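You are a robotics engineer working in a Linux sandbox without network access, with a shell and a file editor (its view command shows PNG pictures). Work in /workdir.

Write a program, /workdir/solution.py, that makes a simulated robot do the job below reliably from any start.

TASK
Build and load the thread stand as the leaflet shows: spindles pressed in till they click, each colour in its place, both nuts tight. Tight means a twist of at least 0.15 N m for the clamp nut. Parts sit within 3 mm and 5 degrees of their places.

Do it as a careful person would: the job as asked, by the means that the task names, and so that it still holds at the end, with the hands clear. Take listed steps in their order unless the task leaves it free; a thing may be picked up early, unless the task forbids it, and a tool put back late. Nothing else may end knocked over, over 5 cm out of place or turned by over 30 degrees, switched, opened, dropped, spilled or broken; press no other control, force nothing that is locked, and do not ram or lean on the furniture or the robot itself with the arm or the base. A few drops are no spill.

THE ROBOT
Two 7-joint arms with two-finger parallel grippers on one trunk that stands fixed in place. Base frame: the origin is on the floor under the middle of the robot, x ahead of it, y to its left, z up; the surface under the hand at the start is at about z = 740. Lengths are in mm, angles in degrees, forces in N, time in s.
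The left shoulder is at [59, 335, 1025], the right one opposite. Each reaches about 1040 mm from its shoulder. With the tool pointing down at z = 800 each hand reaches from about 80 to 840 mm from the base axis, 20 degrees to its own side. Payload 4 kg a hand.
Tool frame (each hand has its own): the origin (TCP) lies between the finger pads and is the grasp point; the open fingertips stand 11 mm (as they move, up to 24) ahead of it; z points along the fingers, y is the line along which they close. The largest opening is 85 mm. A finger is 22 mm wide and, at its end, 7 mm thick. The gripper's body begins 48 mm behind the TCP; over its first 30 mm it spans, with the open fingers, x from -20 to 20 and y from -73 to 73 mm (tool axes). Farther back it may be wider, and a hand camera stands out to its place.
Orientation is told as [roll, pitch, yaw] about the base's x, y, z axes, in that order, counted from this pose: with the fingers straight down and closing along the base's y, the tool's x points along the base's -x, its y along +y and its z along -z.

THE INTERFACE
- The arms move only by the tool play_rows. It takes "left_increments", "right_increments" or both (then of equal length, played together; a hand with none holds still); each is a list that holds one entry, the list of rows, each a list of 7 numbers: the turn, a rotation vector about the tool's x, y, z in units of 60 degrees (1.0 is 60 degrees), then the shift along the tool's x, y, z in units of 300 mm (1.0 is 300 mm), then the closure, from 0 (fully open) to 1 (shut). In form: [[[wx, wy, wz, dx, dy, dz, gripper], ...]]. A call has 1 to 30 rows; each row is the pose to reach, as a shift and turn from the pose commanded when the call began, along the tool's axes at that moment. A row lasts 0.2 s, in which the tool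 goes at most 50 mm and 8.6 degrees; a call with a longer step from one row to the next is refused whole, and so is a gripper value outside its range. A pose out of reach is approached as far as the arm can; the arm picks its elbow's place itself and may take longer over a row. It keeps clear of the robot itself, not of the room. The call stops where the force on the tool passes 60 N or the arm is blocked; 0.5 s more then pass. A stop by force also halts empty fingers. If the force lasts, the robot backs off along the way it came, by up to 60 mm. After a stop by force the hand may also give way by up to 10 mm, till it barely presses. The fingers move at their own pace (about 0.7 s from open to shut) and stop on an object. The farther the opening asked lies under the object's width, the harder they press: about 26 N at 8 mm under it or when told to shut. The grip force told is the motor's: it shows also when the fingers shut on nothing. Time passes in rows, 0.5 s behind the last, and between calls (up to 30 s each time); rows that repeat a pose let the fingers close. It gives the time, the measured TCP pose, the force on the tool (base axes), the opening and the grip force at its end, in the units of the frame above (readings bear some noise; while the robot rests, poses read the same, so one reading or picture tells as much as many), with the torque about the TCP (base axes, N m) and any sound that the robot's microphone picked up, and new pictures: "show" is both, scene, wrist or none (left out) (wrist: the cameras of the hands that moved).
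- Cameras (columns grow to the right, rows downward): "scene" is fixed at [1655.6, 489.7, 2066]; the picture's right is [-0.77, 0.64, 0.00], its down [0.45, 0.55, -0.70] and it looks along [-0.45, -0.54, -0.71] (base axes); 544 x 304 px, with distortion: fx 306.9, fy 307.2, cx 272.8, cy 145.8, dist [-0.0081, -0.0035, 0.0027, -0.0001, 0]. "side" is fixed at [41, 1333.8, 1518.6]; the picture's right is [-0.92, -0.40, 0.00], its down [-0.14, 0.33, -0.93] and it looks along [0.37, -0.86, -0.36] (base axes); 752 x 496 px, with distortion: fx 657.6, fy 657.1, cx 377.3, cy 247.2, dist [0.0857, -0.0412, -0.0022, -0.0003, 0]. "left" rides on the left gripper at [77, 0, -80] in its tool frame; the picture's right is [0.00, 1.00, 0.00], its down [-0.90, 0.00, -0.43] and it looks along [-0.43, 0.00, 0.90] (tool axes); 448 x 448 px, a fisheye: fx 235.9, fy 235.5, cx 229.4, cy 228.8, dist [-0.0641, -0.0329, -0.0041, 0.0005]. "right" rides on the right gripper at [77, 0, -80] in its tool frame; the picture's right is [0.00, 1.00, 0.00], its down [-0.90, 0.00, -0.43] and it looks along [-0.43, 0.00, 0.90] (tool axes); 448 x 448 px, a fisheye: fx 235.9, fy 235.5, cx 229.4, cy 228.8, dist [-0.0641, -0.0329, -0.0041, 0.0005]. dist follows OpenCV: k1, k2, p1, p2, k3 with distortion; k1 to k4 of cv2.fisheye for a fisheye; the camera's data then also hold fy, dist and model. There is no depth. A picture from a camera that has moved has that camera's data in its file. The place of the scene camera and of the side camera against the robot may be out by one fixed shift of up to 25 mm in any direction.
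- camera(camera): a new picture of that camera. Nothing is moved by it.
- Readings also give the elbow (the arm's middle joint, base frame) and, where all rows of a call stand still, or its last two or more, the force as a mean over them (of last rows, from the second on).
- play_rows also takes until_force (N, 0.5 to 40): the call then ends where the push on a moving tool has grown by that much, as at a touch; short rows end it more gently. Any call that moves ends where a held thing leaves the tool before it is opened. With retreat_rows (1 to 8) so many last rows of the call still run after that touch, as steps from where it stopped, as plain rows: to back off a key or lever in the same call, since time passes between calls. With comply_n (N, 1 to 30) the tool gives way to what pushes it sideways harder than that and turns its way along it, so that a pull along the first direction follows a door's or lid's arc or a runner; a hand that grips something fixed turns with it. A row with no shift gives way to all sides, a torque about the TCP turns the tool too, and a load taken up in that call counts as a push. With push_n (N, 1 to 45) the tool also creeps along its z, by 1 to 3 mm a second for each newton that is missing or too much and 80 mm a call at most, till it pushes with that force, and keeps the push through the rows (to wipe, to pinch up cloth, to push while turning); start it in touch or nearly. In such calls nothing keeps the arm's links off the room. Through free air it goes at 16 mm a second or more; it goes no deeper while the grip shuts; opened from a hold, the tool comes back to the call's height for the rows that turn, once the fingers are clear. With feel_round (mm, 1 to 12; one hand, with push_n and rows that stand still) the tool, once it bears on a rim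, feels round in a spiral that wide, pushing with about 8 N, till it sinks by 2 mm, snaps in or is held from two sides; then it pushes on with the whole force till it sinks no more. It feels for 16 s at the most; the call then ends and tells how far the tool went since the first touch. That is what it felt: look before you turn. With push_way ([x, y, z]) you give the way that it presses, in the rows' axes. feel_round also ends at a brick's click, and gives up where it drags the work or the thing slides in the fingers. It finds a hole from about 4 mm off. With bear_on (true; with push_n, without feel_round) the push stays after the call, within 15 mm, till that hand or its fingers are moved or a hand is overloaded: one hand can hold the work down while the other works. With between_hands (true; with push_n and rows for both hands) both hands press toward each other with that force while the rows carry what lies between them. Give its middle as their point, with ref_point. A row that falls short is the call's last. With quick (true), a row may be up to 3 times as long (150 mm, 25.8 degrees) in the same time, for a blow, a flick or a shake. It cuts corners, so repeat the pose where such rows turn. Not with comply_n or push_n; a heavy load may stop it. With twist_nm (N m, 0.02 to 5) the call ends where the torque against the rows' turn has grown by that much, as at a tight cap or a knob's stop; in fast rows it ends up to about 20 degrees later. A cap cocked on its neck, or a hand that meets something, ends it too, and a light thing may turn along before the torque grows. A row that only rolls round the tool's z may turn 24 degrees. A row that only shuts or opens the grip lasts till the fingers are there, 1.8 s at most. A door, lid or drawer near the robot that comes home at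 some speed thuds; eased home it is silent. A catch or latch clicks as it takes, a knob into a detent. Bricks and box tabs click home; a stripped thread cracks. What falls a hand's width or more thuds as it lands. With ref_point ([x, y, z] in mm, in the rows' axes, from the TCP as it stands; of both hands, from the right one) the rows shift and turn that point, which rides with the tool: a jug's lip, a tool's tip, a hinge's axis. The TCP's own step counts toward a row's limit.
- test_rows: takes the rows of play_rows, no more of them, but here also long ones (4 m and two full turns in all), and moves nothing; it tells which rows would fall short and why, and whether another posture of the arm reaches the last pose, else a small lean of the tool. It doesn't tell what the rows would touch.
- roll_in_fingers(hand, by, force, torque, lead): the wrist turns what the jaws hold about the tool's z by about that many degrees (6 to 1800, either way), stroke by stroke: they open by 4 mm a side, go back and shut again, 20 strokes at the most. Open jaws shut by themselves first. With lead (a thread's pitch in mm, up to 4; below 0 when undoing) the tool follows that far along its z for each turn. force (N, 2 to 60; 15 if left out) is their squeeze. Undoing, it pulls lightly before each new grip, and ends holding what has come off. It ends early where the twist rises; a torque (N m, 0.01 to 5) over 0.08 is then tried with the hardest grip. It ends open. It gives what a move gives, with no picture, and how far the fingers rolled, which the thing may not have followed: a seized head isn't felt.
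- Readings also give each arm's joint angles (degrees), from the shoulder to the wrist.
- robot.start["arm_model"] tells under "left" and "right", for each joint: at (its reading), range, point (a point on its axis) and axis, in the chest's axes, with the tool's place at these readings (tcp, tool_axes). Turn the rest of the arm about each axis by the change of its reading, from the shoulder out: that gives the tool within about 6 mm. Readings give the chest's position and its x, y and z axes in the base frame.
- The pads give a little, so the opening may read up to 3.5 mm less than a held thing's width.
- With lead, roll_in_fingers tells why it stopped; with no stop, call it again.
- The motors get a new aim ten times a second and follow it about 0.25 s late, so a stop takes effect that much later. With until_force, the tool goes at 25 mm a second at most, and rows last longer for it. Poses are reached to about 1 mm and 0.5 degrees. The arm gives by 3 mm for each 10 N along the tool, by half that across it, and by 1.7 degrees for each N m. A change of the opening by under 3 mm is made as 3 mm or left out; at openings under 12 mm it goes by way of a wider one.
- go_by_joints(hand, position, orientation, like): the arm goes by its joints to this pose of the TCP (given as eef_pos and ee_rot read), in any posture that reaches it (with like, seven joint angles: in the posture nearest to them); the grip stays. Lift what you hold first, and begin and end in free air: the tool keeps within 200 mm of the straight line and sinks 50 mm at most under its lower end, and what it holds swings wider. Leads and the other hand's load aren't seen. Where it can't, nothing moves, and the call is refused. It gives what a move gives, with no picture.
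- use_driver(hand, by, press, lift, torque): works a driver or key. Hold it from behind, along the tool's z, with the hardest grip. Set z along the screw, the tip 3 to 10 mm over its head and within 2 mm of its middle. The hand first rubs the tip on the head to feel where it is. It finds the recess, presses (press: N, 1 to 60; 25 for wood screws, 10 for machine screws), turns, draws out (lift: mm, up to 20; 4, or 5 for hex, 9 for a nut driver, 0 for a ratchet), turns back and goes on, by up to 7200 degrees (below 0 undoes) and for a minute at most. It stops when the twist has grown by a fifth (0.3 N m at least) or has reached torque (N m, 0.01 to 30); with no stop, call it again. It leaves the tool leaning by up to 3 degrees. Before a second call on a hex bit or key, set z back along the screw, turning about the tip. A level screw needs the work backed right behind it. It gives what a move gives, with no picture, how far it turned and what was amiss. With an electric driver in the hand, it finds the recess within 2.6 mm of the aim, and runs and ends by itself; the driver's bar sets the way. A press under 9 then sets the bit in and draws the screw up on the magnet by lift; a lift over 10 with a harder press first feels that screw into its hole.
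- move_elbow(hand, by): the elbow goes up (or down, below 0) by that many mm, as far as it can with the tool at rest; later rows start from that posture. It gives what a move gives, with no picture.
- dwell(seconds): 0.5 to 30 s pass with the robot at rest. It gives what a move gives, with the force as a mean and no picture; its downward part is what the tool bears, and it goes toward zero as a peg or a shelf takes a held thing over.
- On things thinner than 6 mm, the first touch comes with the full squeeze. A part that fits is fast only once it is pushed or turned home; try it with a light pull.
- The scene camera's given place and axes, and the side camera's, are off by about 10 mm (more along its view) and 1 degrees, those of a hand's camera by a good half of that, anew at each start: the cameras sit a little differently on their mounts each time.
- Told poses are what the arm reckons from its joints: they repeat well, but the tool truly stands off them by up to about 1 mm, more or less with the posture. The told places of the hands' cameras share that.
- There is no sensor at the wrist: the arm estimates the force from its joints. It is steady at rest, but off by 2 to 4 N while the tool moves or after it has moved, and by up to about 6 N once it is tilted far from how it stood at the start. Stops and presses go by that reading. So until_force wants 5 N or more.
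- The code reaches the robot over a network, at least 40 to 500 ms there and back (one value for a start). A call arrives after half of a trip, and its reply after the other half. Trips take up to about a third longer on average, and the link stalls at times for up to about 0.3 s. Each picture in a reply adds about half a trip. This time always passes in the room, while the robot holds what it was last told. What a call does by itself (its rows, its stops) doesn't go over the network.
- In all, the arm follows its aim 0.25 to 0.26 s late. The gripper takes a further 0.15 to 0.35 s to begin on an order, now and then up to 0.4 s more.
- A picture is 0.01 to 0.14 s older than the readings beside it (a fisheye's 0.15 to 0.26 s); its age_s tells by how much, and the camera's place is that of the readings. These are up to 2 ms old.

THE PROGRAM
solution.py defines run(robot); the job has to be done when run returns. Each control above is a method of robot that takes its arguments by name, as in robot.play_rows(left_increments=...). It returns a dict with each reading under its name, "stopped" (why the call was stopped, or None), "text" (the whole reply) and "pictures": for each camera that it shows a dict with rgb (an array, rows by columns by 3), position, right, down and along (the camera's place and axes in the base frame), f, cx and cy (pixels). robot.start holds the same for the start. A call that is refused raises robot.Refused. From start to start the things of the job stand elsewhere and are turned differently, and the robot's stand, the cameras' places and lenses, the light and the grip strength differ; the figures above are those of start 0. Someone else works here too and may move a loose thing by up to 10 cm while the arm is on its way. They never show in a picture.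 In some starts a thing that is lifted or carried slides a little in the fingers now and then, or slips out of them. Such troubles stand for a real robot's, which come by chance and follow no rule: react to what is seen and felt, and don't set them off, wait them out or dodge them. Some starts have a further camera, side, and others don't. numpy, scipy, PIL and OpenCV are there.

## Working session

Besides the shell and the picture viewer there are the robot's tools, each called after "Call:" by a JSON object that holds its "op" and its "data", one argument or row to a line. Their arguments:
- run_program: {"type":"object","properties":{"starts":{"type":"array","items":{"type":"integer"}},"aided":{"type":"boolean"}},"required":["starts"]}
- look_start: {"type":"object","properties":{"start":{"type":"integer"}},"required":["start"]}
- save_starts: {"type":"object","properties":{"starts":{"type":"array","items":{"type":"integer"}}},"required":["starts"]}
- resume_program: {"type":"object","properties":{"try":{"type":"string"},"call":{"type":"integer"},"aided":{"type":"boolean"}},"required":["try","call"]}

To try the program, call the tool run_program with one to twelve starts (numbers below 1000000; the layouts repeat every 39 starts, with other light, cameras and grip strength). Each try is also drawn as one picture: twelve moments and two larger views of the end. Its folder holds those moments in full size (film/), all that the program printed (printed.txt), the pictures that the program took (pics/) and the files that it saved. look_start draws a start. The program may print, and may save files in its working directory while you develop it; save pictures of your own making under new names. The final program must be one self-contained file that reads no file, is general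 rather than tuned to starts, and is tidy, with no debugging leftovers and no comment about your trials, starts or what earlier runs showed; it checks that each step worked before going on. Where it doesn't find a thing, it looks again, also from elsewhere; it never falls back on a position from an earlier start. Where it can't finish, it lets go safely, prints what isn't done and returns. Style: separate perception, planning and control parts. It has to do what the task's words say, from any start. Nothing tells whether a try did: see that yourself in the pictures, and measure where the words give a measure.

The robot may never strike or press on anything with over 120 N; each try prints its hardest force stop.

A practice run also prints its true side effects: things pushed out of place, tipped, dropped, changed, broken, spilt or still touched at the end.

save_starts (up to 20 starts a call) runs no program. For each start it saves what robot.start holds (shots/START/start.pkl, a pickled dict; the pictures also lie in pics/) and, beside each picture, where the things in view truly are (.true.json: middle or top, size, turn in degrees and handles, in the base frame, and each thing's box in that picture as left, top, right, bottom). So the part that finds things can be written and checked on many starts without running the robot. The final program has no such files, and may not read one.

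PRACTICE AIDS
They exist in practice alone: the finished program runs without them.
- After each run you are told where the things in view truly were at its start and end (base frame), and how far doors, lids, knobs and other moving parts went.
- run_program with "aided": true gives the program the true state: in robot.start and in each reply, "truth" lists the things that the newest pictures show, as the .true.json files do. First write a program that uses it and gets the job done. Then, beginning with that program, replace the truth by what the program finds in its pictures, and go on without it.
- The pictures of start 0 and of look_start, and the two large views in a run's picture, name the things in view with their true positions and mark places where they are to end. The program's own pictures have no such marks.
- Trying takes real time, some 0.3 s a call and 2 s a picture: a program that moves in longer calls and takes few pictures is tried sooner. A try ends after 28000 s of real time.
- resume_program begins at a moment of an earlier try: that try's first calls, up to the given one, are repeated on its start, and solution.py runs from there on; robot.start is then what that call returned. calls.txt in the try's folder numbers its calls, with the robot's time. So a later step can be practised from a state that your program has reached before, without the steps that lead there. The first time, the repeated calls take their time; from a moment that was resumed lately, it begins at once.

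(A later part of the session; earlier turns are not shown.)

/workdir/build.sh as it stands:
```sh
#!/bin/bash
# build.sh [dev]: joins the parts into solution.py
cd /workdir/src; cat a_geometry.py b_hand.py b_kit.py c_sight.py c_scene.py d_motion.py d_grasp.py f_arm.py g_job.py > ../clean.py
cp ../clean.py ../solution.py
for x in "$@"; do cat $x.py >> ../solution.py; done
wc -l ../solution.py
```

```bash
cd /workdir && cat src/d_motion.py src/d_grasp.py
```

```text
# ======================================================================================
# Planning
# ======================================================================================

HEADROOM = 10.0


class Terrain:
    """The height of everything on the table as seen from above, in cells of a millimetre."""
    CORNER, CELLS = np.array([100, -800]), (1100, 1600)
    SKY = 2000.0

    def __init__(self, solids, floor=TABLE):
        self.heights = np.full(self.CELLS, floor, np.float32)
        self._widened = {0: self.heights}
        for solid in (solid for solid in solids if solid.corners()[:, 2].max() > floor):
            cells = self._cells(solid.corners())
            (x0, y0), (x1, y1) = cells.min(0), cells.max(0) + 1
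            starts = grid(np.arange(x0, x1) + self.CORNER[0], np.arange(y0, y1) + self.CORNER[1], [self.SKY])
            window = self.heights[x0:x1, y0:y1]
            np.maximum(window, self.SKY - solid.entry(starts, -UP).reshape(window.shape), out=window)

    def _cells(self, points):
        return np.clip((points[..., :2] - self.CORNER + 0.5).astype(int), 0, np.subtract(self.CELLS, 1))

    def height(self, points, reach=0):
        """The greatest height within reach of each point."""
        reach = int(round(reach))
        if reach not in self._widened:
            shape = cv2.MORPH_ELLIPSE if reach < 7 else cv2.MORPH_RECT
            self._widened[reach] = cv2.dilate(self.heights, cv2.getStructuringElement(shape, (2 * reach + 1,) * 2))
        cells = self._cells(points)
        return self._widened[reach][cells[..., 0], cells[..., 1]]

    def room(self, poses, shape, aside=1.0):
        """How far a shape could still sink from each pose, with its side margins scaled by aside."""
        room = np.full(len(poses), np.inf)
        for points, beside, under in shape:
            for part in np.array_split(np.arange(len(poses)), 1 + len(poses) * len(points) // 200000):
                placed = points @ poses[part, :3, :3].transpose(0, 2, 1) + poses[part, None, :3, 3]
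                gaps = placed[..., 2] - self.height(placed, aside * beside)
                room[part] = np.minimum(room[part], gaps.min(1) - under)
        return room


class ArmModel:
    """The kinematics of one arm, from the robot's own description of it."""
    SWIVELS = (0, 15, 30, 45, -15, -30)
    LOWEST_ELBOW, NEAREST, FARTHEST_ACROSS = 1020.0, 150.0, 270.0

    def __init__(self, start, hand):
        told = start["arm_model"][hand]
        chest = pose_of(start["chest position"], np.transpose(start["chest axes"]))
        self.side = 1 if hand == "left" else -1
        self.at, self.limits = np.array(told["at"]), np.array(told["range"])
        self.points = apply(chest, told["point"])
        self.axes = unit(np.array(told["axis"]) @ chest[:3, :3].T)
        self.tool = chest @ pose_of(told["tcp"], np.transpose(told["tool_axes"]))
        self.shoulder, elbow, wrist = self.points[[1, 3, 5]]
        self.upper, self.fore = norm(elbow - self.shoulder), norm(wrist - elbow)
        self.hand = norm(self.tool[:3, 3] - wrist)
        chain = self._chain(elbow, wrist, self.tool)
        self.signs = np.r_[1, np.sign(dot(chain[1:8], self.axes)), 1][:, None]
        self.offsets = self.at - self._twists(chain * self.signs)

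    def _chain(self, elbow, wrist, tool):
        """The seven joint axes up to their signs, between a fixed and a tool-borne direction."""
        upper, fore, ahead = unit(elbow - self.shoulder), unit(wrist - elbow), tool[..., :3, 2]
        links = [X, self.axes[0], unit(cross(self.axes[0], upper)), upper,
                 unit(cross(upper, fore)), fore, unit(cross(fore, ahead)), ahead,
                 tool[..., :3, 0]]
        return np.stack(np.broadcast_arrays(*links), axis=-2)

    @staticmethod
    def _twists(chain):
        return angle_about(chain[..., 1:8, :], chain[..., :7, :], chain[..., 2:, :])

    def forward(self, joints):
        """The tool's pose, and a point on each joint's axis and that axis."""
        motion, points, axes = np.eye(4), [], []
        for point, axis, change in zip(self.points, self.axes, joints - self.at):
            points.append(apply(motion, point))
            axes.append(motion[:3, :3] @ axis)
            motion = motion @ turn_about(point, axis, change)
        return motion @ self.tool, np.array(points), np.array(axes)

    def settle(self, joints, tool, steps=3):
        """The joints nearest to the given ones that put the tool at a pose, as the robot finds them."""
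        for _ in range(steps):
            now, points, axes = self.forward(joints)
            jacobian = np.vstack([cross(axes, now[:3, 3] - points).T / 1000, axes.T])
            miss = np.r_[(tool - now)[:3, 3] / 1000, np.radians(turn_vector(tool @ inverse(now)))]
            joints = joints + np.degrees(np.linalg.pinv(jacobian) @ miss)
        return joints

    def spare(self, joints):
        """How many degrees the tightest joint has left, before a limit or a stretched posture."""
        left = np.minimum(joints - self.limits[:, 0], self.limits[:, 1] - joints).min(-1)
        return np.minimum.reduce([left, joints[..., 3] - 12, np.abs(joints[..., 5]) - 12])

    def can_follow(self, joints, poses):
        """Whether the arm gets through the poses within its limits and with its elbow high."""
        for pose in poses:
            before, joints = joints, self.settle(joints, pose, steps=2)
            if (self.spare(joints) < min(3, self.spare(before) - 1) or np.abs(joints - before).max() > 40
                    or self.forward(joints)[1][3, 2] < self.LOWEST_ELBOW):
                return False
        return True

    def excess(self, tools):
        """How much farther out the wrist would be than it can with the elbow still bent."""
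        return norm(tools[:, :3, 3] - self.hand * tools[:, :3, 2] - self.shoulder) - 0.98 * (self.upper + self.fore)

    def within_reach(self, tools):
        """The poses, each leaned about its TCP by as much as it takes to keep the elbow bent."""
        tools = np.array(tools)
        for _ in range(3):
            axes = unit(cross(tools[:, :3, 2], tools[:, :3, 3] - self.shoulder))
            lean = axes * np.maximum(self.excess(tools), 0)[:, None] / self.hand
            tools[:, :3, :3] = Rotation.from_rotvec(lean).as_matrix() @ tools[:, :3, :3]
        return tools

    def postures(self, tools, swivel):
        """Joints and elbow heights for tool poses, with the elbow swung outward by swivel."""
        wrist = tools[..., :3, 3] - self.hand * tools[..., :3, 2]
        span, line = norm(wrist - self.shoulder)[..., None], unit(wrist - self.shoulder)
        along = (self.upper ** 2 - self.fore ** 2 + span ** 2) / (2 * span)
        outward = unit(cross(UP, line))
        angle = np.radians(swivel)
        bend = np.cos(angle) * cross(line, outward) + np.sin(angle) * self.side * outward
        elbow = self.shoulder + along * line + np.sqrt(np.maximum(self.upper ** 2 - along ** 2, 1)) * bend
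        joints = self._twists(self._chain(elbow, wrist, tools) * self.signs) + self.offsets
        return (joints + 180) % 360 - 180, elbow[..., 2]

    def solve(self, tools, rise=0.0, swivels=SWIVELS):
        """For each pose the best joints and their cost, which is infinite out of reach.

        With rise, the arm must also be able to lift the tool straight up by that much.
        """
        best, cost = np.zeros((len(tools), 7)), np.full(len(tools), np.inf)
        ends = tools[:, None, :3, 3] - np.array([[0], [self.hand]]) * tools[:, None, :3, 2]
        crowded = ((ends[..., 0] < self.NEAREST) | (self.side * ends[..., 1] < -self.FARTHEST_ACROSS)).any(1)
        for swivel in swivels:
            joints, height = self.postures(tools, swivel)
            spare = self.spare(joints)
            if rise:
                above, _ = self.postures(shifted(tools, rise * UP), swivel)
                spare = np.minimum(spare, self.spare(above))
                spare[np.abs(above - joints).max(-1) > 60] = 0
            value = abs(swivel - 7) / 40 + np.maximum(24 - spare, 0) / 8 + np.maximum(1140 - height, 0) / 60
            value[crowded | (spare < 5) | (height < self.LOWEST_ELBOW + 40)] = np.inf
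            better = value < cost
            best[better], cost[better] = joints[better], value[better]
        return best, cost


def in_steps(poses, shift=40.0, angle=7.5, roll=20.0):
    """The poses that follow the first, thinned out or filled in to steps of at most these sizes."""
    def size(start, end):
        rotation = turn_vector(inverse(start) @ end)
        is_roll = norm(rotation[:2]) < 0.02 and norm((end - start)[:3, 3]) < 3
        return max(norm((end - start)[:3, 3]) / shift, norm(rotation) / (roll if is_roll else angle))

    steps = []
    for start, end in zip(poses, poses[1:]):
        count = max(1, int(np.ceil(size(start, end) - 1e-6)))
        steps += [blend(start, end, (i + 1) / count) for i in range(count)]
    return steps


def way_over(model, poses, shape, terrain):
    """The poses raised so that the shape clears the terrain, with a lift before and a descent after."""
    poses = np.array(poses)
    heights = poses[:, 2, 3]
    needed = heights - terrain.room(poses, shape, aside=2.0) + HEADROOM
    needed = np.maximum(ndimage.maximum_filter1d(needed, 3), heights)
    level = np.minimum(np.maximum.accumulate(needed), np.maximum.accumulate(needed[::-1])[::-1])
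    lift, descent = (shifted(np.tile(poses[end], (4, 1, 1)), np.outer(np.arange(4) / 4 * (level - heights)[end], UP))
                     for end in (0, -1))
    way = model.within_reach([*lift[1:], *shifted(poses, np.outer(level - heights, UP)), *descent[:0:-1]])
    return [poses[0], *way, poses[-1]]


def route(model, joints, start, goal, shape, terrain, then=()):
    """Steps that take the tool over the terrain to the goal, or None if this posture leads nowhere.

    The arm must be able to go on from there through the poses in then.
    """
    joints = model.settle(joints, start)
    ends, costs = zip(*(model.solve(goal[None], swivels=[swivel]) for swivel in model.SWIVELS))
    ends, costs = np.vstack(ends), np.concatenate(costs)
    costs += np.abs(ends - joints).max(1) / 60
    for end in ends[np.argsort(costs)[:min(3, np.isfinite(costs).sum())]]:
        end = model.settle(end, goal)
        count = max(np.abs(end - joints).max() / 2, norm((goal - start)[:3, 3]) / 8, 2)
        shares = spread(0, 1, 1 / count)
        curved = np.array([model.forward(joints + share * (end - joints))[0] for share in shares])
        curved[0], curved[-1] = start, goal
        straight = curved.copy()
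        straight[:, :3, 3] = start[:3, 3] + np.outer(shares, (goal - start)[:3, 3])
        for poses in (straight, curved):
            steps = in_steps(thinned(way_over(model, poses, shape, terrain)))
            if model.can_follow(joints, steps + in_steps([goal, *then])):
                return steps
    return None


def thinned(poses):
    """As few of the poses as still keep to their path."""
    kept, passed = [poses[0]], []
    for pose, following in zip(poses[1:], poses[2:]):
        passed.append(pose)
        line = (following - kept[-1])[:3, 3]
        aside = norm(cross(np.array(passed)[:, :3, 3] - kept[-1][:3, 3], unit(line))).max()
        if norm(line) > 40 or aside > 1.5 or norm(turn_vector(inverse(kept[-1]) @ following)) > 7.5:
            kept.append(pose)
            passed = []
    return kept + [poses[-1]]


def viewpoint(model, joints, target, distance, terrain, sight=-UP, yaws=range(0, 360, 15)):
    """A tool pose that puts the camera at a distance from the target, looking along sight if it can."""
    outward = unit((target - model.shoulder) * (1, 1, 0))
    tools, costs = [], []
    for lean, extra, yaw in grid((0, 0.2, 0.4, 0.7), (0, 50, 100), yaws):
        ahead = unit(unit(sight) + lean * outward)
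        tilt = turn(unit(cross(-UP, ahead)), angle_between(-UP, ahead))
        rotation = (tilt @ turn(UP, yaw))[:3, :3] @ TOOL_DOWN
        tools.append(pose_of(target - (distance + extra) * ahead - rotation @ LENS_IN_TOOL, rotation))
        costs.append(4 * lean + extra / 40)
    tools = np.array(tools)
    ends, effort = model.solve(tools)
    costs = costs + effort + np.abs(ends - joints).max(1) / 60
    for index in np.argsort(costs)[:np.isfinite(costs).sum()]:
        if terrain.room(tools[[index]], hand_shape(FULL_GAP), aside=2.0)[0] > HEADROOM:
            return tools[index]
    return None


BACK_OFF, STEEPEST = 35.0, 72.0
# Ever tighter ways to work: the room between each open finger and the thing, a scale for the side margins, a cost.
TIGHTNESS = ((7.0, 2.4, 0.0), (7.0, 1.6, 0.6), (7.0, 1.0, 1.5), (4.5, 1.0, 3.0), (3.0, 0.4, 7.0))


@lru_cache(maxsize=None)
def holds_on(kind, grip):
    """Tool poses in a kind's frame, by lean and offset, and their costs: infinite where the pads bear badly."""
    tip, line = fingertip(grip.width), np.outer(spread(*grip.span, 0.5), UP)
    skin = apply(inverse(grip.frame), kind.skin)
    wide = np.abs(skin[:, 1]) > grip.width / 2 + 1.2
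    on_pad = grid(spread(-21, 21, 3), (0,), tip - spread(-8, 26, 2))
    poses, costs = [], []
    for lean in spread(-150, 150, 10):
        pose = shifted(turn(Y, 180 + lean), line.mean(0))
        x, _, z = (apply(inverse(pose), line) + on_pad[:, None]).T
        bearing = ramp(np.minimum.reduce([PAD_WIDTH / 2 - np.abs(x), tip - z, z - tip + PAD_LENGTH]), 0, 4)
        share = bearing.sum(0) / min(len(line), 40)
        aside = np.abs((bearing * x).sum(0)) / (bearing.sum(0) + 0.1)
        points = apply(inverse(pose), skin) + on_pad[:, None]
        fouls = (np.abs(points[:, wide, 0]) < PAD_WIDTH / 2 + 2.5) & (points[:, wide, 2] < tip + 2.5)
        fouls = fouls.any(1) | (points[..., 2] < -30).any(1) | (share < 0.42)
        poses.append(grip.frame @ shifted(np.tile(pose, (len(on_pad), 1, 1)), -on_pad @ pose[:3, :3].T))
        costs.append(np.where(fouls, np.inf, grip.cost + 3 * np.maximum(1.2 - share, 0) + aside / 5))
    return np.array(poses), np.array(costs)


def is_axial(holds):
    """Whether the tool's z lies on the held thing's axis."""
    return (holds[..., 2, 2] < -0.999) & (norm(holds[..., :2, 3]) < 1.4)


def awkwardness(tools):
    """A cost for leaning the tool, and more so for fingers that do not close on the level."""
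    lean = angle_between(tools[..., :3, 2], -UP)
    return np.where(lean < STEEPEST, (lean / 45) ** 2 + 3 * np.abs(tools[..., 2, 1]), np.inf)


def backed_off(tool, by=BACK_OFF):
    return tool @ pose_of(-by * UP)


def room_to_work(terrain, tool, width, opening, aside):
    """How much lower the tool could be and still come in open, close on a width, open again and leave."""
    way_in = np.array([backed_off(tool, by) for by in spread(0, BACK_OFF, 18)])
    return min(terrain.room(way_in, hand_shape(opening), aside).min(),
               terrain.room(tool[None], hand_shape(width), aside)[0])


def hover_over(model, tool, terrain):
    """Where the hand, wide open, has a good look at the place where it grips."""
    hover = shifted(backed_off(tool), 35 * UP)
    lack = max(0.0, -terrain.room(hover[None], hand_shape(FULL_GAP), aside=1.5)[0])
    return model.within_reach([shifted(hover, lack * UP)])[0]


@dataclass
class Stop:
    """One end of a move: the thing's pose there, and how wide the fingers may open."""
    pose: np.ndarray
    opening: float


@dataclass
class Move:
    """A thing carried by one hand. The hold is the tool's pose in the thing's frame."""
    thing: Thing
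    hand: str
    grip: Grip
    hold: np.ndarray
    start: Stop
    end: Stop
    cost: float = 0.0
    rest: np.ndarray = None         # where it comes to rest if it is only set down

    @property
    def shape(self):
        return (*hand_shape(self.grip.width), (apply(inverse(self.hold), self.thing.kind.skin), 4.0, 2.0))

    def lack_of_room(self, stop, terrain):
        return max(0.0, -room_to_work(terrain, stop.pose @ self.hold, self.grip.width, stop.opening, aside=0.4))

    def adapt(self, terrain):
        """Aims anew at the thing, which has been seen again. Returns whether the move still suits it."""
        aim = self.start.pose @ self.hold
        self.start.pose = self.thing.like(self.start.pose)
        change, lack = inverse(aim) @ self.start.pose @ self.hold, self.lack_of_room(self.start, terrain)
        self.hold = shifted(self.hold, lack * self.start.pose[2, :3])
        return lack < 3 and norm(change[:3, 3]) < 12 and norm(turn_vector(change)) < 10

    def close_at(self, tool):
        """Notes where the fingers truly closed; they centre the thing between them."""
        self.hold = self.hold @ pose_of(apply(inverse(self.start.pose @ self.hold), tool[:3, 3]) * (1, 0, 1))


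class Reach:
    """What it costs each hand to have a thing in its fingers: by hand, site, twin, lean and offset."""

    def __init__(self, planner, width, stances, holds, is_open):
        self.terrain, self.width, self.stances = planner.terrain, width, stances
        self.tools = stances[:, :, None, None] @ holds
        costs = np.where(is_open, awkwardness(self.tools), np.inf)
        is_open, (room, aside, _) = np.isfinite(costs), TIGHTNESS[-1]
        clears = self.terrain.room(self.tools[is_open], hand_shape(width + 2 * room, coarse=True), aside) > 0
        costs[is_open] += np.where(clears, 0, np.inf)
        is_open = np.isfinite(costs).any(-1)
        self.costs = np.array([costs] * len(HANDS))
        for model, costs in zip(planner.models, self.costs):
            effort = model.solve(self.tools[is_open][:, 0], rise=65)[1]
            costs[is_open] += (effort + planner.whim(len(effort)))[:, None]
        self.least, self.openings = self.costs.min(2), {}

    def best(self, hand, site, lean, offset):
        """The stop at the cheapest twin, if that has had its close check. Otherwise it gets that now."""
        site = min(site, len(self.stances) - 1)
        twin = self.costs[hand, site, :, lean, offset].argmin()
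        entry, extra = (site, twin, lean, offset), np.inf
        if entry in self.openings:
            return Stop(self.stances[site, twin], self.openings[entry])
        for room, aside, cost in TIGHTNESS:
            if room_to_work(self.terrain, self.tools[entry], self.width, self.width + 2 * room, aside) > 0:
                self.openings[entry], extra = self.width + 2 * room, cost
                break
        self.costs[(slice(None), *entry)] += extra
        self.least[:, site] = self.costs[:, site].min(1)
        return None


class Leg:
    """The ways to carry a thing in one grip between two sets of stances, each by site and twin."""
    OFFSETS = 6

    def __init__(self, planner, grip, starts, ends, axial=False):
        self.thing, self.grip = planner.thing, grip
        holds, costs = holds_on(self.thing.kind, grip)
        ranks = np.where(is_axial(holds) | (not axial), costs, np.inf)
        for stances in (starts, ends):
            samples, is_open = stances[::-(-len(stances) // 8)].reshape(-1, 1, 4, 4), np.isfinite(ranks)
            ranks[is_open] += self._fingertip_costs(planner.terrain, samples @ holds[is_open]).min(0)
        chosen = np.arange(len(holds))[:, None], np.argsort(ranks, axis=1)[:, :self.OFFSETS]
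        self.holds, self.costs = holds[chosen], costs[chosen] + planner.hand_costs[:, None, None, None]
        self.ends = [Reach(planner, grip.width, stances, self.holds, np.isfinite(ranks[chosen]))
                     for stances in (starts, ends)]

    def _fingertip_costs(self, terrain, tools):
        """A quick guess at the cost of each tool pose, from the room at its fingertips alone."""
        leaning, costs = awkwardness(tools), np.full(tools.shape[:-2], np.inf)
        is_open = np.isfinite(leaning)
        for room, aside, cost in TIGHTNESS[::-2]:
            inner, outer = self.grip.width / 2, self.grip.width / 2 + room + 7.5
            tips = grid((-PAD_WIDTH / 2, PAD_WIDTH / 2), (-outer, -inner, inner, outer), [fingertip(self.grip.width)])
            is_open[is_open] = terrain.room(tools[is_open], [(tips, *FINGER_MARGINS)], aside) > 0
            costs[is_open] = leaning[is_open] + cost
        return costs

    def totals(self):
        """The costs by hand, site, lean and offset."""
        return self.ends[0].least + self.ends[1].least + self.costs

    def move(self, site):
        """The cheapest move for a site, or None if that was still to be checked."""
        totals = self.totals()[:, site]
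        hand, lean, offset = np.unravel_index(totals.argmin(), totals.shape)
        stops = [reach.best(hand, site, lean, offset) for reach in self.ends]
        return Move(self.thing, HANDS[hand], self.grip, self.holds[lean, offset], *stops) if all(stops) else None


class Planner:
    """Finds how one thing gets to a place: straight there, or by way of a free spot on the mat."""
    DETOUR = 3.0

    def __init__(self, thing, terrain, models, busy_hand, setbacks):
        self.thing, self.kind, self.terrain, self.models = thing, thing.kind, terrain, models
        self.hand_costs = np.array([0.5 * (hand != busy_hand) for hand in HANDS])
        self.setbacks, self.random = setbacks, np.random.default_rng(setbacks)
        level = axis_pose(thing.pose[:3, 3], thing.pose[:3, 2])
        self.starts = (thing.like(level) @ self.kind.symmetries)[None]

    def whim(self, count):
        """Costs by chance, so that another way is tried after setbacks."""
        return 0.7 * self.setbacks * self.random.random(count)

    def _last_leg(self, starts, place):
        ends = place @ self.kind.symmetries[:len(self.kind.symmetries) // (1 + self.kind.reversible)]
        return Leg(self, self.kind.grips[0], starts, ends[None], axial=self.kind is NUT)

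    @staticmethod
    def _cheapest(legs, costs, limit=np.inf):
        """The site at which the legs together cost least, and the first leg's move for it."""
        while True:
            totals = costs + sum(leg.totals().min((0, 2, 3)) for leg in legs)
            site = totals.argmin()
            if totals[site] >= limit:
                return site, None
            moves = [leg.move(site) for leg in legs]
            if all(moves):
                moves[0].cost = totals[site]
                return site, moves[0]

    def direct(self, place):
        return self._cheapest([self._last_leg(self.starts, place)], 0.0)[1]

    def by_detour(self, place, limit):
        """A move that sets the thing down where it is easier to take on, for a cost under the limit, or None."""
        sites = [(spot, azimuth) for spot in self._free_spots(place) for azimuth in range(0, 360, 20)]
        far = np.array([norm(spot - self.thing.middle) + norm(spot - place[:3, 3]) for spot, _ in sites])
        best, both_ways = None, np.array([np.eye(4), turn(UP, 180)])
        for let_go, rest in self.kind.set_down if sites else ():
            ends, rests = (np.array([shifted(resting(self.kind, tilt, azimuth), spot) @ both_ways
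                                     for spot, azimuth in sites]) for tilt in (let_go, rest))
            is_halfway = self.kind.reversible and rest
            onward = [] if is_halfway else [self._last_leg(rests, place)]
            costs = self.DETOUR + far / 1000 + (let_go - rest) / 40 + 12 * bool(is_halfway)
            for grip in self.kind.grips:
                if limit > costs.min() + grip.cost + 3:
                    site, move = self._cheapest([Leg(self, grip, self.starts, shifted(ends, UP)), *onward], costs, limit)
                    if move:
                        best, limit, move.rest = move, move.cost, rests[site, 0]
        return best

    def _free_spots(self, place, count=10):
        """Spots on the mat, well apart, that have the most room around them."""
        spots = place[:3, 3] * (1, 1, 0) + grid(spread(-260, 260, 13), spread(-450, 450, 15), (MAT_TOP,))
        reach = self.kind.size / 2
        is_free = np.abs(self.terrain.height(spots, reach + 4) - MAT_TOP) < 1.5
        for offset in (reach + 25) * circle(8):
            is_free &= self.terrain.height(spots + offset) > MAT_TOP - 1.5
        room = sum(self.terrain.height(spots, reach + more) < MAT_TOP + 20 for more in (20, 45, 80))
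        upright = shifted(np.tile(pose_of(rotation=TOOL_DOWN), (len(spots), 1, 1)), spots + 30 * UP)
        is_free &= np.any([model.excess(upright) < -30 for model in self.models], axis=0)
        merit, chosen = np.where(is_free, room - norm(spots - place[:3, 3]) / 200, -np.inf), []
        while len(chosen) < count and np.isfinite(merit.max()):
            chosen.append(spots[merit.argmax()])
            merit[norm(spots - chosen[-1]) < 85] = -np.inf
        return chosen


def best_move(planners, place):
    """The cheapest first move for any of the things, or None."""
    best = min(filter(None, [planner.direct(place) for planner in planners]), key=lambda move: move.cost, default=None)
    for planner in planners:
        if best is None or best.cost > (8 if best.rest is None else 11):
            best = planner.by_detour(place, best.cost if best else np.inf) or best
    return best
```

```bash
cd /workdir && cat src/f_arm.py src/g_job.py src/dev.py
```

```text
# ======================================================================================
# Control
# ======================================================================================

class Setback(Exception):
    """A step did not go as planned; the job looks again and goes on from what it finds."""


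class Arm:
    """One arm of the robot: its readings, its commanded pose and its elementary moves."""
    ROWS, TOUCH = 30, 10.0

    def __init__(self, robot, hand):
        self.robot, self.hand = robot, hand
        self.model = ArmModel(robot.start, hand)
        self.reply = robot.start
        self.pose = self.measured
        self.opening = FULL_GAP
        self.clicked = False

    def reading(self, name):
        return np.array(self.reply[f"{self.hand}_{name}"], float)

    @property
    def measured(self):
        rotation = Rotation.from_euler("xyz", self.reading("ee_rot"), degrees=True).as_matrix()
        return pose_of(self.reading("eef_pos"), rotation @ TOOL_DOWN)

    @property
    def joints(self):
        return self.reading("joint angles")

    @property
    def gap(self):
        return float(self.reading("finger_gap"))

    def holds(self, width):
        return self.opening == 0 and abs(self.gap - width) < min(3.5, 0.7 * width)

    def _row(self, pose):
        step = inverse(self.pose) @ pose
        closure = np.clip(1 - self.opening / FULL_GAP, 0, 1)
        return np.r_[turn_vector(step) / 60, step[:3, 3] / 300, closure].tolist()

    def _call(self, control, **arguments):
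        try:
            self.reply = getattr(self.robot, control)(**arguments)
        except self.robot.Refused as refusal:
            raise Setback(f"the robot refused a move: {refusal}") from refusal
        self.clicked |= bool(re.search(r"heard:.*(snap|click)", self.reply["text"]))

    def play(self, steps, **options):
        """Goes through the steps. Returns whether it came to their end."""
        while steps:
            part, steps = steps[:self.ROWS], steps[self.ROWS:]
            self._call("play_rows", **{f"{self.hand}_increments": [[self._row(pose) for pose in part]]}, **options)
            if self.reply["stopped"] or "push_n" in options or "out of reach" in self.reply["text"]:
                self.pose = self.measured
                return False
            in_free_air = not options and norm(self.reading("wrist_force")) < 5
            self.pose = blend(part[-1], self.measured, 0.3 * in_free_air)
        return True

    def follow(self, steps):
        if not self.play(steps):
            raise Setback(f"the {self.hand} hand did not get there: {self.reply['stopped'] or 'out of reach'}")

    def move(self, *poses, pace=25.0):
        """Goes straight from pose to pose, at most pace mm in a row."""
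        self.follow(in_steps([self.pose, *poses], pace))

    def set_gap(self, opening):
        if opening != self.opening:
            self.opening = opening
            self.play([self.pose])

    def feel_toward(self, pose):
        """Goes slowly toward a pose till it touches something, and rests there without pressing."""
        if self.play(in_steps([self.pose, pose], 4.0), until_force=self.TOUCH):
            if norm((self.measured - pose)[:3, 3]) > 1.5:
                self.play([shifted(pose, (self.measured - pose)[:3, 3])])

    def press_down(self, force, **options):
        self.play([self.pose] * 6, push_n=force, push_way=(-UP @ self.pose[:3, :3]).tolist(), **options)

    def roll(self, by, **options):
        """Turns what the fingers hold, stroke by stroke. Returns how far they rolled."""
        self._call("roll_in_fingers", hand=self.hand, by=by, **options)
        self.pose, self.opening = self.measured, self.gap
        return abs(float(re.search(r"fingers rolled: *(-?[\d.]+)", self.reply["text"]).group(1)))

    def travel(self, goal, shape, terrain, then=()):
        """Goes over the terrain to the goal and comes to rest there."""
        steps = route(self.model, self.joints, self.pose, goal, shape, terrain, then)
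        self.follow((steps or self._change_posture(goal, shape, terrain, then)) + [goal] * 2)

    def _change_posture(self, goal, shape, terrain, then):
        """Swings the elbow, in free air, to where the way to the goal is open. Returns that way."""
        free = shifted(self.pose, max(0.0, 60 - terrain.room(self.pose[None], shape, aside=2.0)[0]) * UP)
        for swivel in self.model.SWIVELS:
            joints, cost = self.model.solve(free[None], swivels=[swivel])
            if np.isfinite(cost[0]) and route(self.model, joints[0], free, goal, shape, terrain, then):
                self.move(free)
                angles = Rotation.from_matrix(free[:3, :3] @ TOOL_DOWN).as_euler("xyz", degrees=True)
                self._call("go_by_joints", hand=self.hand, position=free[:3, 3].tolist(), orientation=angles.tolist(),
                           like=self.model.settle(joints[0], free).tolist())
                self.pose = self.measured
                steps = route(self.model, self.joints, self.pose, goal, shape, terrain, then)
                if steps:
                    return steps
        raise Setback(f"the {self.hand} arm finds no way there")


class Lookout:
    """Moves the hands' cameras about, one arm at a time, and hands their pictures to the scene."""
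    OVERVIEWS = ((520, 0), (560, -220), (560, 220), (700, 0), (400, 0))
    SURVEY = ((130, 200), (130, 400), (-20, 460), (-170, 400), (-20, 300), (-170, 180))
    CLOSE_SURVEY = grid((-200, -60, 80, 200), (70, 210, 350, 490))
    BASE_VIEWS = ((280, 0, 0, 15), (210, 0.25, -0.55, 60), (220, 0, 0.45, 120), (160, 0, 0, 180))
    PARTS = (BAR, *sorted(CONES, key=lambda kind: kind.look == "pale"), SPINDLE, NUT, BOBBIN, POST)

    def __init__(self, robot):
        self.robot, self.scene = robot, Scene()
        self.arms = {hand: Arm(robot, hand) for hand in HANDS}
        self.out = list(HANDS)      # the hands that are over the table
        self.unseen_top = POST_TOP  # how high things may reach that the scene does not know

    def airspace(self):
        return Terrain(self.scene.solids(), floor=self.unseen_top)

    def park(self, hand):
        arm = self.arms[hand]
        side = arm.model.side
        arm.opening = FULL_GAP
        arm.travel(pose_of((330, 480 * side, 1100), turn(UP, 90 * side)[:3, :3] @ TOOL_DOWN),
                   hand_shape(FULL_GAP), self.airspace())
        self.out.remove(hand)

    def use(self, hand):
        """The arm of a hand, once the other is out of its way."""
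        for other in set(self.out) - {hand}:
            self.park(other)
        self.out = [hand]
        return self.arms[hand]

    def picture(self, arm):
        picture = self.robot.camera(camera=arm.hand)["pictures"][arm.hand]
        return self.scene.view(picture, arm.hand, arm.measured, arm.gap)

    def look(self, hand, target, distance, **wishes):
        """A list with a view of the target, which is empty if the camera cannot get there."""
        arm, airspace = self.use(hand), self.airspace()
        pose = viewpoint(arm.model, arm.joints, np.asarray(target, float), distance, airspace, **wishes)
        if pose is None:
            return []
        try:
            arm.opening = FULL_GAP
            arm.travel(pose, hand_shape(FULL_GAP), airspace)
        except Setback:
            return []
        return [self.picture(arm)]

    def sweep(self, spots, distance):
        """Views of the spots, given from the base and mirrored, each side by the hand that belongs to it."""
        views = []
        for hand in sorted(HANDS, key=lambda hand: hand not in self.out):
            side = self.arms[hand].model.side
            for x, y in spots:
                target = (self.scene.base[0, 3] + x, self.scene.base[1, 3] + side * y, MAT_TOP)
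                views += self.look(hand, target, distance, yaws=side * np.arange(60, 200, 15))
        return views

    def look_around(self, point, distance=250, reach=45):
        """Views of a point from three sides."""
        hand = self.out[0]
        if self.arms[hand].model.side * point[1] < -150:
            hand = HANDS[1 - HANDS.index(hand)]
        sides = [direction(azimuth) for azimuth in (180, 60, -60)]
        return sum((self.look(hand, point + reach * side, distance, sight=-UP - 0.3 * side) for side in sides), [])

    def survey(self):
        """Finds the base, the fixtures and the parts, and how each camera is mounted."""
        for x, y in self.OVERVIEWS:
            views = self.look("right", (x, y, MAT_TOP), 380)
            if views and self.scene.find_base(views):
                break
        else:
            raise Setback("the base is not to be seen")
        views = self.sweep(self.SURVEY, 310)
        self.scene.find_fixtures(views)
        self.unseen_top = LOOSE_TOP
        for hand in HANDS:
            views += self._calibrate(hand, views)
        self.scene.find_fixtures(views)
        self._search_table(views, self.PARTS)
        if any(map(self.scene.lacking, self.PARTS)):
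            self._search_table(self.sweep(self.CLOSE_SURVEY, 240), self.PARTS)

    def _calibrate(self, hand, earlier):
        model, middle, views = self.arms[hand].model, self.scene.base[:3, 3], []
        outward = unit((middle - model.shoulder) * (1, 1, 0))
        for farther in (0, 30, 60):
            for distance, ahead, aside, yaw in self.BASE_VIEWS:
                sight = ahead * outward + aside * model.side * cross(UP, outward) - UP
                views += self.look(hand, middle, distance + farther, sight=sight,
                                   yaws=model.side * (yaw + np.array([-15, 0, 15])))
            if self.scene.calibrate(hand, earlier + views):
                return views
        raise Setback(f"the {hand} camera does not make out the base's holes")

    def _search_table(self, views, kinds):
        self.scene.find_parts(views, kinds, self.scene.base[:3, 3] + 10 * X, (260, 590))

    def search_near(self, kind, point):
        point = np.r_[point[:2], MAT_TOP]
        self.scene.find_parts(self.look_around(point), [kind], point, (190, 190))

    def find(self, kind):
        """The loose parts of a kind; if none is known, it looks over the whole table, and then more closely."""
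        for spots, distance in ((self.SURVEY, 310), (self.CLOSE_SURVEY, 240)):
            if not self.scene.candidates(kind):
                self._search_table(self.sweep(spots, distance), [kind])
        return self.scene.candidates(kind)


class Job:
    """Takes the leaflet's steps in their order, each until it has worked."""
    MOVES = 10
    CLICK_FORCE, SEEK_FORCE, SEEK_WIDTH = 25.0, 12.0, 6.0
    THREAD_LENGTH, THREAD_LEAD, TIGHT = 6.0, 0.8, 0.25

    def __init__(self, robot):
        self.lookout = Lookout(robot)
        self.scene = self.lookout.scene
        self.steps = list(STEPS)
        self.carried = None     # the move whose thing is in the fingers
        self.astray = None      # where a thing was last known that is no longer there

    def run(self):
        self.lookout.survey()
        while self.steps:
            self.take(self.steps[0])
            self.steps.pop(0)

    def finish(self):
        """Puts back what a hand still holds and takes the hands clear."""
        for _ in range(3):
            try:
                self.put_back()
                for hand in list(self.lookout.out):
                    self.lookout.park(hand)
                return
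            except Setback as setback:
                print(f"While clearing the hands: {setback}")

    def take(self, step):
        setbacks = 0
        for _ in range(self.MOVES):
            try:
                self.put_back()
                if self.astray is not None:
                    point, self.astray = self.astray, None
                    self.lookout.search_near(step.kind, point)
                move = self.plan(step, setbacks)
                self.pick(move)
                if move.rest is None:
                    return self.fit(move, step)
                self.set_down(move, move.end, move.rest)
            except Setback as setback:
                print(f"Setback with {step.name}: {setback}")
                setbacks += 1
        raise Setback(f"{step.name} could not be fitted")

    def plan(self, step, setbacks):
        things = self.lookout.find(step.kind)
        if not things:
            raise LookupError(f"{step.name} is not to be found")
        in_the_way = [thing for thing in things if self.scene.is_on_base(thing)]
        models = [arm.model for arm in self.lookout.arms.values()]
        planners = [Planner(thing, Terrain(self.scene.solids(without=thing)), models, self.lookout.out[0], setbacks)
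                    for thing in in_the_way or things]
        move = best_move(planners, self.scene.base @ step.place)
        if move is None:
            self.lose(planners[0].thing)
            raise Setback("there is no way to grip it as it was seen")
        return move

    def lose(self, thing):
        self.scene.loose.remove(thing)
        self.astray = thing.middle

    def pick(self, move):
        """Has a last look at the thing from above it, and grips it."""
        arm, thing, tool = self.lookout.use(move.hand), move.thing, move.start.pose @ move.hold
        arm.opening = FULL_GAP
        hover = hover_over(arm.model, tool, Terrain(self.scene.solids()))
        arm.travel(hover, hand_shape(FULL_GAP), self.lookout.airspace(), then=[backed_off(tool), tool])
        if not self.scene.recheck(thing, [self.lookout.picture(arm)]):
            self.lose(thing)
            raise Setback("it is not where it was seen")
        if not move.adapt(Terrain(self.scene.solids(without=thing))):
            raise Setback("it lies otherwise than it seemed")
        tool = move.start.pose @ move.hold
        arm.set_gap(move.start.opening)
        arm.move(shifted(backed_off(tool), 20 * UP), backed_off(tool))
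        arm.feel_toward(tool)
        if norm((arm.measured - tool)[:3, 3]) < 3.5:
            arm.set_gap(0)
        if not arm.holds(move.grip.width):
            self.lose(thing)
            self.withdraw(arm, move.start.opening)
            raise Setback("the fingers did not get hold of it")
        move.close_at(arm.measured)
        self.scene.take(thing)
        self.carried = move

    def withdraw(self, arm, opening):
        """Lets go, draws the fingers off and opens them wide. Returns the view from there."""
        tool = arm.pose
        arm.set_gap(opening)
        self.carried = None
        arm.move(backed_off(tool), hover_over(arm.model, tool, Terrain(self.scene.solids())), pace=18)
        arm.set_gap(FULL_GAP)
        return self.lookout.picture(arm)

    def lower(self, move, stop, is_exact=False):
        """Carries the thing over a stop and lowers it till it touches. Returns its height above the stop."""
        arm, terrain, tool = self.lookout.arms[move.hand], Terrain(self.scene.solids()), stop.pose @ move.hold
        rise = (max(0.0, -terrain.room(tool[None], move.shape[-1:])[0]) + 6) * UP
        arm.travel(shifted(tool, rise), move.shape, terrain, then=[tool])
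        move.hold = self.scene.hold_in(self.lookout.picture(arm), move.thing.kind, move.hold)
        if is_exact and move.lack_of_room(stop, terrain) > 3:
            raise Setback("it has slid in the fingers")
        if norm((stop.pose @ move.hold - tool)[:3, 3]) > 0.7:
            arm.move(shifted(stop.pose @ move.hold, rise))
        arm.clicked = False
        arm.feel_toward(shifted(stop.pose @ move.hold, -6 * UP))
        return self.height(move, stop)

    def height(self, move, stop):
        """How far the thing in the fingers stands above a stop."""
        arm = self.lookout.arms[move.hand]
        if not arm.holds(move.grip.width):
            raise Setback("it has slipped out of the fingers")
        return (arm.measured @ inverse(move.hold) - stop.pose)[2, 3]

    def set_down(self, move, stop, rest):
        arm, thing = self.lookout.arms[move.hand], move.thing
        if self.lower(move, stop) > 8:
            arm.press_down(self.SEEK_FORCE, feel_round=self.SEEK_WIDTH)
        thing.pose = rest
        self.scene.loose.append(thing)
        thing.views = [self.withdraw(arm, stop.opening)]

    def put_back(self):
        """Empties the hand after a setback: the thing goes back to where it came from, or has been dropped."""
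        move = self.carried
        if move and self.lookout.arms[move.hand].holds(move.grip.width):
            self.set_down(move, move.start, move.start.pose)
        elif move:
            arm = self.lookout.arms[move.hand]
            self.astray = arm.pose[:3, 3]
            self.withdraw(arm, move.start.opening)

    def fit(self, move, step):
        """Lowers the thing into its place, makes it fast and sees that it is there."""
        arm, thing, stop = self.lookout.arms[move.hand], move.thing, move.end
        stop.pose = self.scene.bases[move.hand] @ inverse(self.scene.base) @ stop.pose
        proud = self.THREAD_LENGTH if step.kind is NUT else 0.0
        force = self.CLICK_FORCE if step.kind is SPINDLE else self.SEEK_FORCE
        if self.lower(move, stop, is_exact=True) > proud + 3:
            arm.press_down(force, feel_round=self.SEEK_WIDTH)
        if step.kind is SPINDLE and not arm.clicked and self.height(move, stop) < 6:
            arm.press_down(force)
        if not (arm.clicked if step.kind is SPINDLE else self.height(move, stop) < proud + 3):
            raise Setback("it does not go home")
        if step.kind is NUT:
            self.tighten(arm)
        thing.pose = stop.pose
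        self.scene.built.append(thing)
        views = [self.withdraw(arm, stop.opening)]
        if not (self.scene.shows_in_place(thing, views)
                or self.scene.shows_in_place(thing, self.lookout.look_around(thing.middle, 200, 0) or views)):
            self.scene.built.remove(thing)
            self.astray = thing.middle
            raise Setback("it does not show in its place")

    def tighten(self, arm):
        rolled = 0.0
        while rolled < 4000:
            rolled += max(arm.roll(1800, lead=self.THREAD_LEAD, torque=self.TIGHT), 100)
            if "twist" in (arm.reply["stopped"] or ""):
                return
            if arm.reply["stopped"]:
                break
        arm.set_gap(0)
        raise Setback("it does not get tight")


def run(robot):
    job = Job(robot)
    try:
        job.run()
    except (Setback, LookupError) as trouble:
        print(f"Stopped: {trouble}. Not done: {', '.join(step.name for step in job.steps)}.")
    job.finish()


# ---- development hooks (not part of the final program)
import pickle as _pickle, time as _time, traceback as _tb
_log = open('log.txt', 'w'); _D = dict(views=[], events=[], truth=None, t=0.0, t0=_time.time())
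def _f(a, n=1): return str(np.round(np.asarray(a, float), n).tolist()).replace(' ', '')
def log(*a):
    _log.write('%6.1f ' % _D['t'] + ' '.join(map(str, a)) + '\n'); _log.flush()
_print = print
def print(*a):
    log('!!', *a); _print('%.0f' % _D['t'], *[str(x)[:150] for x in a])
_NAMES = {'spindle': 'cone spindle', 'bobbin': 'spare bobbin', 'nut': 'clamp nut', 'guide bar': 'thread guide bar', 'post': 'square post'}
def _true(thing, truth=None):
    n = _NAMES.get(thing.kind.name, thing.kind.name.replace('cone', 'mini cone'))
    T = [t for t in (truth or _D['truth'] or []) if t['name'] == n]
    if not T: return 'no truth'
    t = min(T, key=lambda t: norm(thing.middle - t['centre']))
    return 'true-seen %s tilt %s/%.0f' % (_f(np.array(t['centre']) - thing.middle), t['tilt'], thing.tilt)
def _save():
    _pickle.dump(dict(views=_D['views'], events=_D['events']), open('dev.pkl', 'wb'))
def _things(ts): return [(t.kind.name, t.pose.copy(), float(t.support)) for t in ts]
def _event(name, scene, **kw):
    _D['events'].append(dict(name=name, t=_D['t'], truth=_D['truth'], base=scene.base, bases=dict(scene.bases), mounts=dict(scene.mounts), fixtures=_things(scene.fixtures.values()), loose=_things(scene.loose), built=_things(scene.built), **kw))
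def _wrap(cls, name):
    def deco(f):
        old = getattr(cls, name); setattr(cls, name, lambda self, *a, **k: f(old, self, *a, **k))
    return deco
class _Robot:
    def __init__(s, r): s.r = r; s.start = r.start; s.Refused = r.Refused
    def __getattr__(s, name):
        def call(**kw):
            o = getattr(s.r, name)(**kw)
            if o.get('truth'): _D['truth'] = o['truth']
            if 'time' in o: _D['t'] = o['time']
            if name != 'camera':
                h = kw.get('hand') or ('left' if 'left_increments' in kw else 'right')
                rows = kw.get(h + '_increments', [[]])[0]; opt = {k: v for k, v in kw.items() if 'increments' not in k and k not in ('push_way', 'position', 'orientation', 'like', 'hand')}
                extra = [l[:160] for l in o['text'].split('\n') if l and not l.startswith(('left_', 'right_', 'time', 'chest')) and 'joints allow' not in l]
                log('    >', name[:4], h[0], len(rows), opt or '', _f(o[h + '_eef_pos']), _f(o[h + '_ee_rot'], 0), 'F', _f(o[h + '_wrist_force'], 0), 'gap', o[h + '_finger_gap'], extra or '')
            return o
        return call
@_wrap(Scene, 'view')
def _(old, self, picture, hand, tool, gap):
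    v = old(self, picture, hand, tool, gap); v.n = len(_D['views'])
    p = {k: picture[k] for k in ('position', 'right', 'down', 'along', 'f', 'fy', 'cx', 'cy', 'dist')}
    p['png'] = cv2.imencode('.png', np.ascontiguousarray(picture['rgb']))[1]
    _D['views'].append(dict(pic=p, hand=hand, tool=tool, gap=gap, t=_D['t'], truth=_D['truth'])); return v
@_wrap(Scene, 'find_base')
def _(old, self, views):
    r = old(self, views); log('base', r and _f(self.base[:3, 3])); return r
@_wrap(Scene, 'calibrate')
def _(old, self, hand, views):
    r = old(self, hand, views); log('calibrate', hand, r and (_f(self.bases[hand][:3, 3]), _f(angle_about(UP, X, self.bases[hand][:3, 0]), 2), _f(self.mounts[hand]))); return r
@_wrap(Scene, 'find_fixtures')
def _(old, self, views):
    old(self, views); log('fixtures', [(k.name, _f(t.pose[:3, 3] - self.base[:3, 3]), _f(angle_about(UP, X, t.pose[:3, 0])), _f(t.support, 2)) for k, t in self.fixtures.items()])
@_wrap(Scene, 'find_parts')
def _(old, self, views, kinds, centre, half):
    before = list(self.loose); _event('search', self, views=[v.n for v in views], kinds=[k.name for k in kinds], centre=centre, half=half)
    t = _time.time(); old(self, views, kinds, centre, half); log('search', _f(centre, 0), half, len(views), 'views %.0fs' % (_time.time() - t))
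    T = sum((_D['views'][v.n]['truth'] or [] for v in views), [])
    for th in self.loose:
        if th not in before: log('  found', th.kind.name, _f(th.middle, 0), '%.2f' % th.support, _true(th, T))
    _save()
@_wrap(Scene, 'recheck')
def _(old, self, thing, views):
    _event('recheck', self, index=self.loose.index(thing), views=[v.n for v in views], earlier=[v.n for v in thing.views]); m = thing.middle
    r = old(self, thing, views); log('recheck', r, 'view', views[0].n, '%.2f' % thing.support, 'moved', _f(thing.middle - m), _true(thing)); return r
@_wrap(Scene, 'shows_in_place')
def _(old, self, thing, views):
    _event('in_place', self, index=self.built.index(thing), views=[v.n for v in views])
    r = old(self, thing, views); log('in place', r, 'view', views[0].n, _true(thing)); _save(); return r
@_wrap(Scene, 'hold_in')
def _(old, self, view, kind, hold, *a):
    _event('hold', self, views=[view.n], kind=kind.name, hold=hold)
    r = old(self, view, kind, hold, *a); a, b = (Thing(kind, view.tool @ inverse(h)) for h in (hold, r))
    log('hold view', view.n, 'change', _f(b.middle - a.middle), '%.1f' % angle_between(a.pose[:3, 2], b.pose[:3, 2]), _true(b)); return r
@_wrap(Job, 'plan')
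def _(old, self, step, setbacks):
    _event('plan', self.scene, step=step.name, busy=self.lookout.out[0]); t = _time.time(); m = old(self, step, setbacks)
    tilt = lambda p: '%.0f' % angle_between((p.pose @ m.hold)[:3, 2], -UP)
    log('PLAN', step.name, m.hand, 'direct' if m.rest is None else 'detour to %s tilt %.0f' % (_f(m.end.pose[:3, 3], 0), angle_between(m.end.pose[:3, 2], UP)), 'cost %.1f' % m.cost, 'from', _f(m.thing.middle, 0), 'tilt %.0f' % m.thing.tilt, 'tool', tilt(m.start), tilt(m.end), 'hold', _f(m.hold[:3, 3]), 'w', m.grip.width, m.start.opening, m.end.opening, '%.1fs' % (_time.time() - t), 'real %.0f' % (_time.time() - _D['t0']))
    return m
@_wrap(Job, 'height')
def _(old, self, move, pose):
    r = old(self, move, pose); log('height %.1f' % r); return r
_run = run
def run(robot):
    try: _run(_Robot(robot))
    except Exception: log(_tb.format_exc()); _print(_tb.format_exc()[-600:])
    log('END real %.0f' % (_time.time() - _D['t0'])); _save()
```

```bash
cd /workdir && export OMP_NUM_THREADS=1 && ./build.sh dev && cat mk.sh && timeout 550 ./mk.sh 0 3 2>&1 | tail -40
```

```text
1899 ../solution.py
#!/bin/bash
# mk.sh seeds... : runs the mock on two processors and sums up
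cd /workdir; export OMP_NUM_THREADS=1
echo "$@" | tr ' ' '\n' | xargs -P2 -I{} sh -c 'timeout 900 python3 mock.py {} ${TROUBLE:-0} | tail -1 | tr "\n" " "; echo detours $(grep -c detour tmp/m{}/log.txt); grep -E "!!|MOCK|Error" tmp/m{}/log.txt | cut -c8-90 | sed "s/Setback with//; s/hits.*/hits/" | uniq -c | head -${N:-6}'
0 time 901 real 144 placed 15 of 18 detours 3
      1 MOCK go_by_joints
      1 !!  the guide bar: it lies otherwise than it seemed
      9 !!  the guide bar: it does not go home
      1 !! Stopped: the guide bar could not be fitted. Not done: the guide bar, the left nu
3 time 985 real 154 placed 15 of 18 detours 5
      2 MOCK joint limit [  8.  52. -46. 110.  50.  88. 175.]
      1 MOCK joint limit [  7.  50. -48. 109.  49.  90. 177.]
      1 MOCK joint limit [  7.  47. -49. 108.  47.  92. 179.]
      1 MOCK joint limit [  6.  45. -50. 107.  46.  94. 181.]
      1 MOCK go_by_joints
      1 !!  the guide bar: it lies otherwise than it seemed
```

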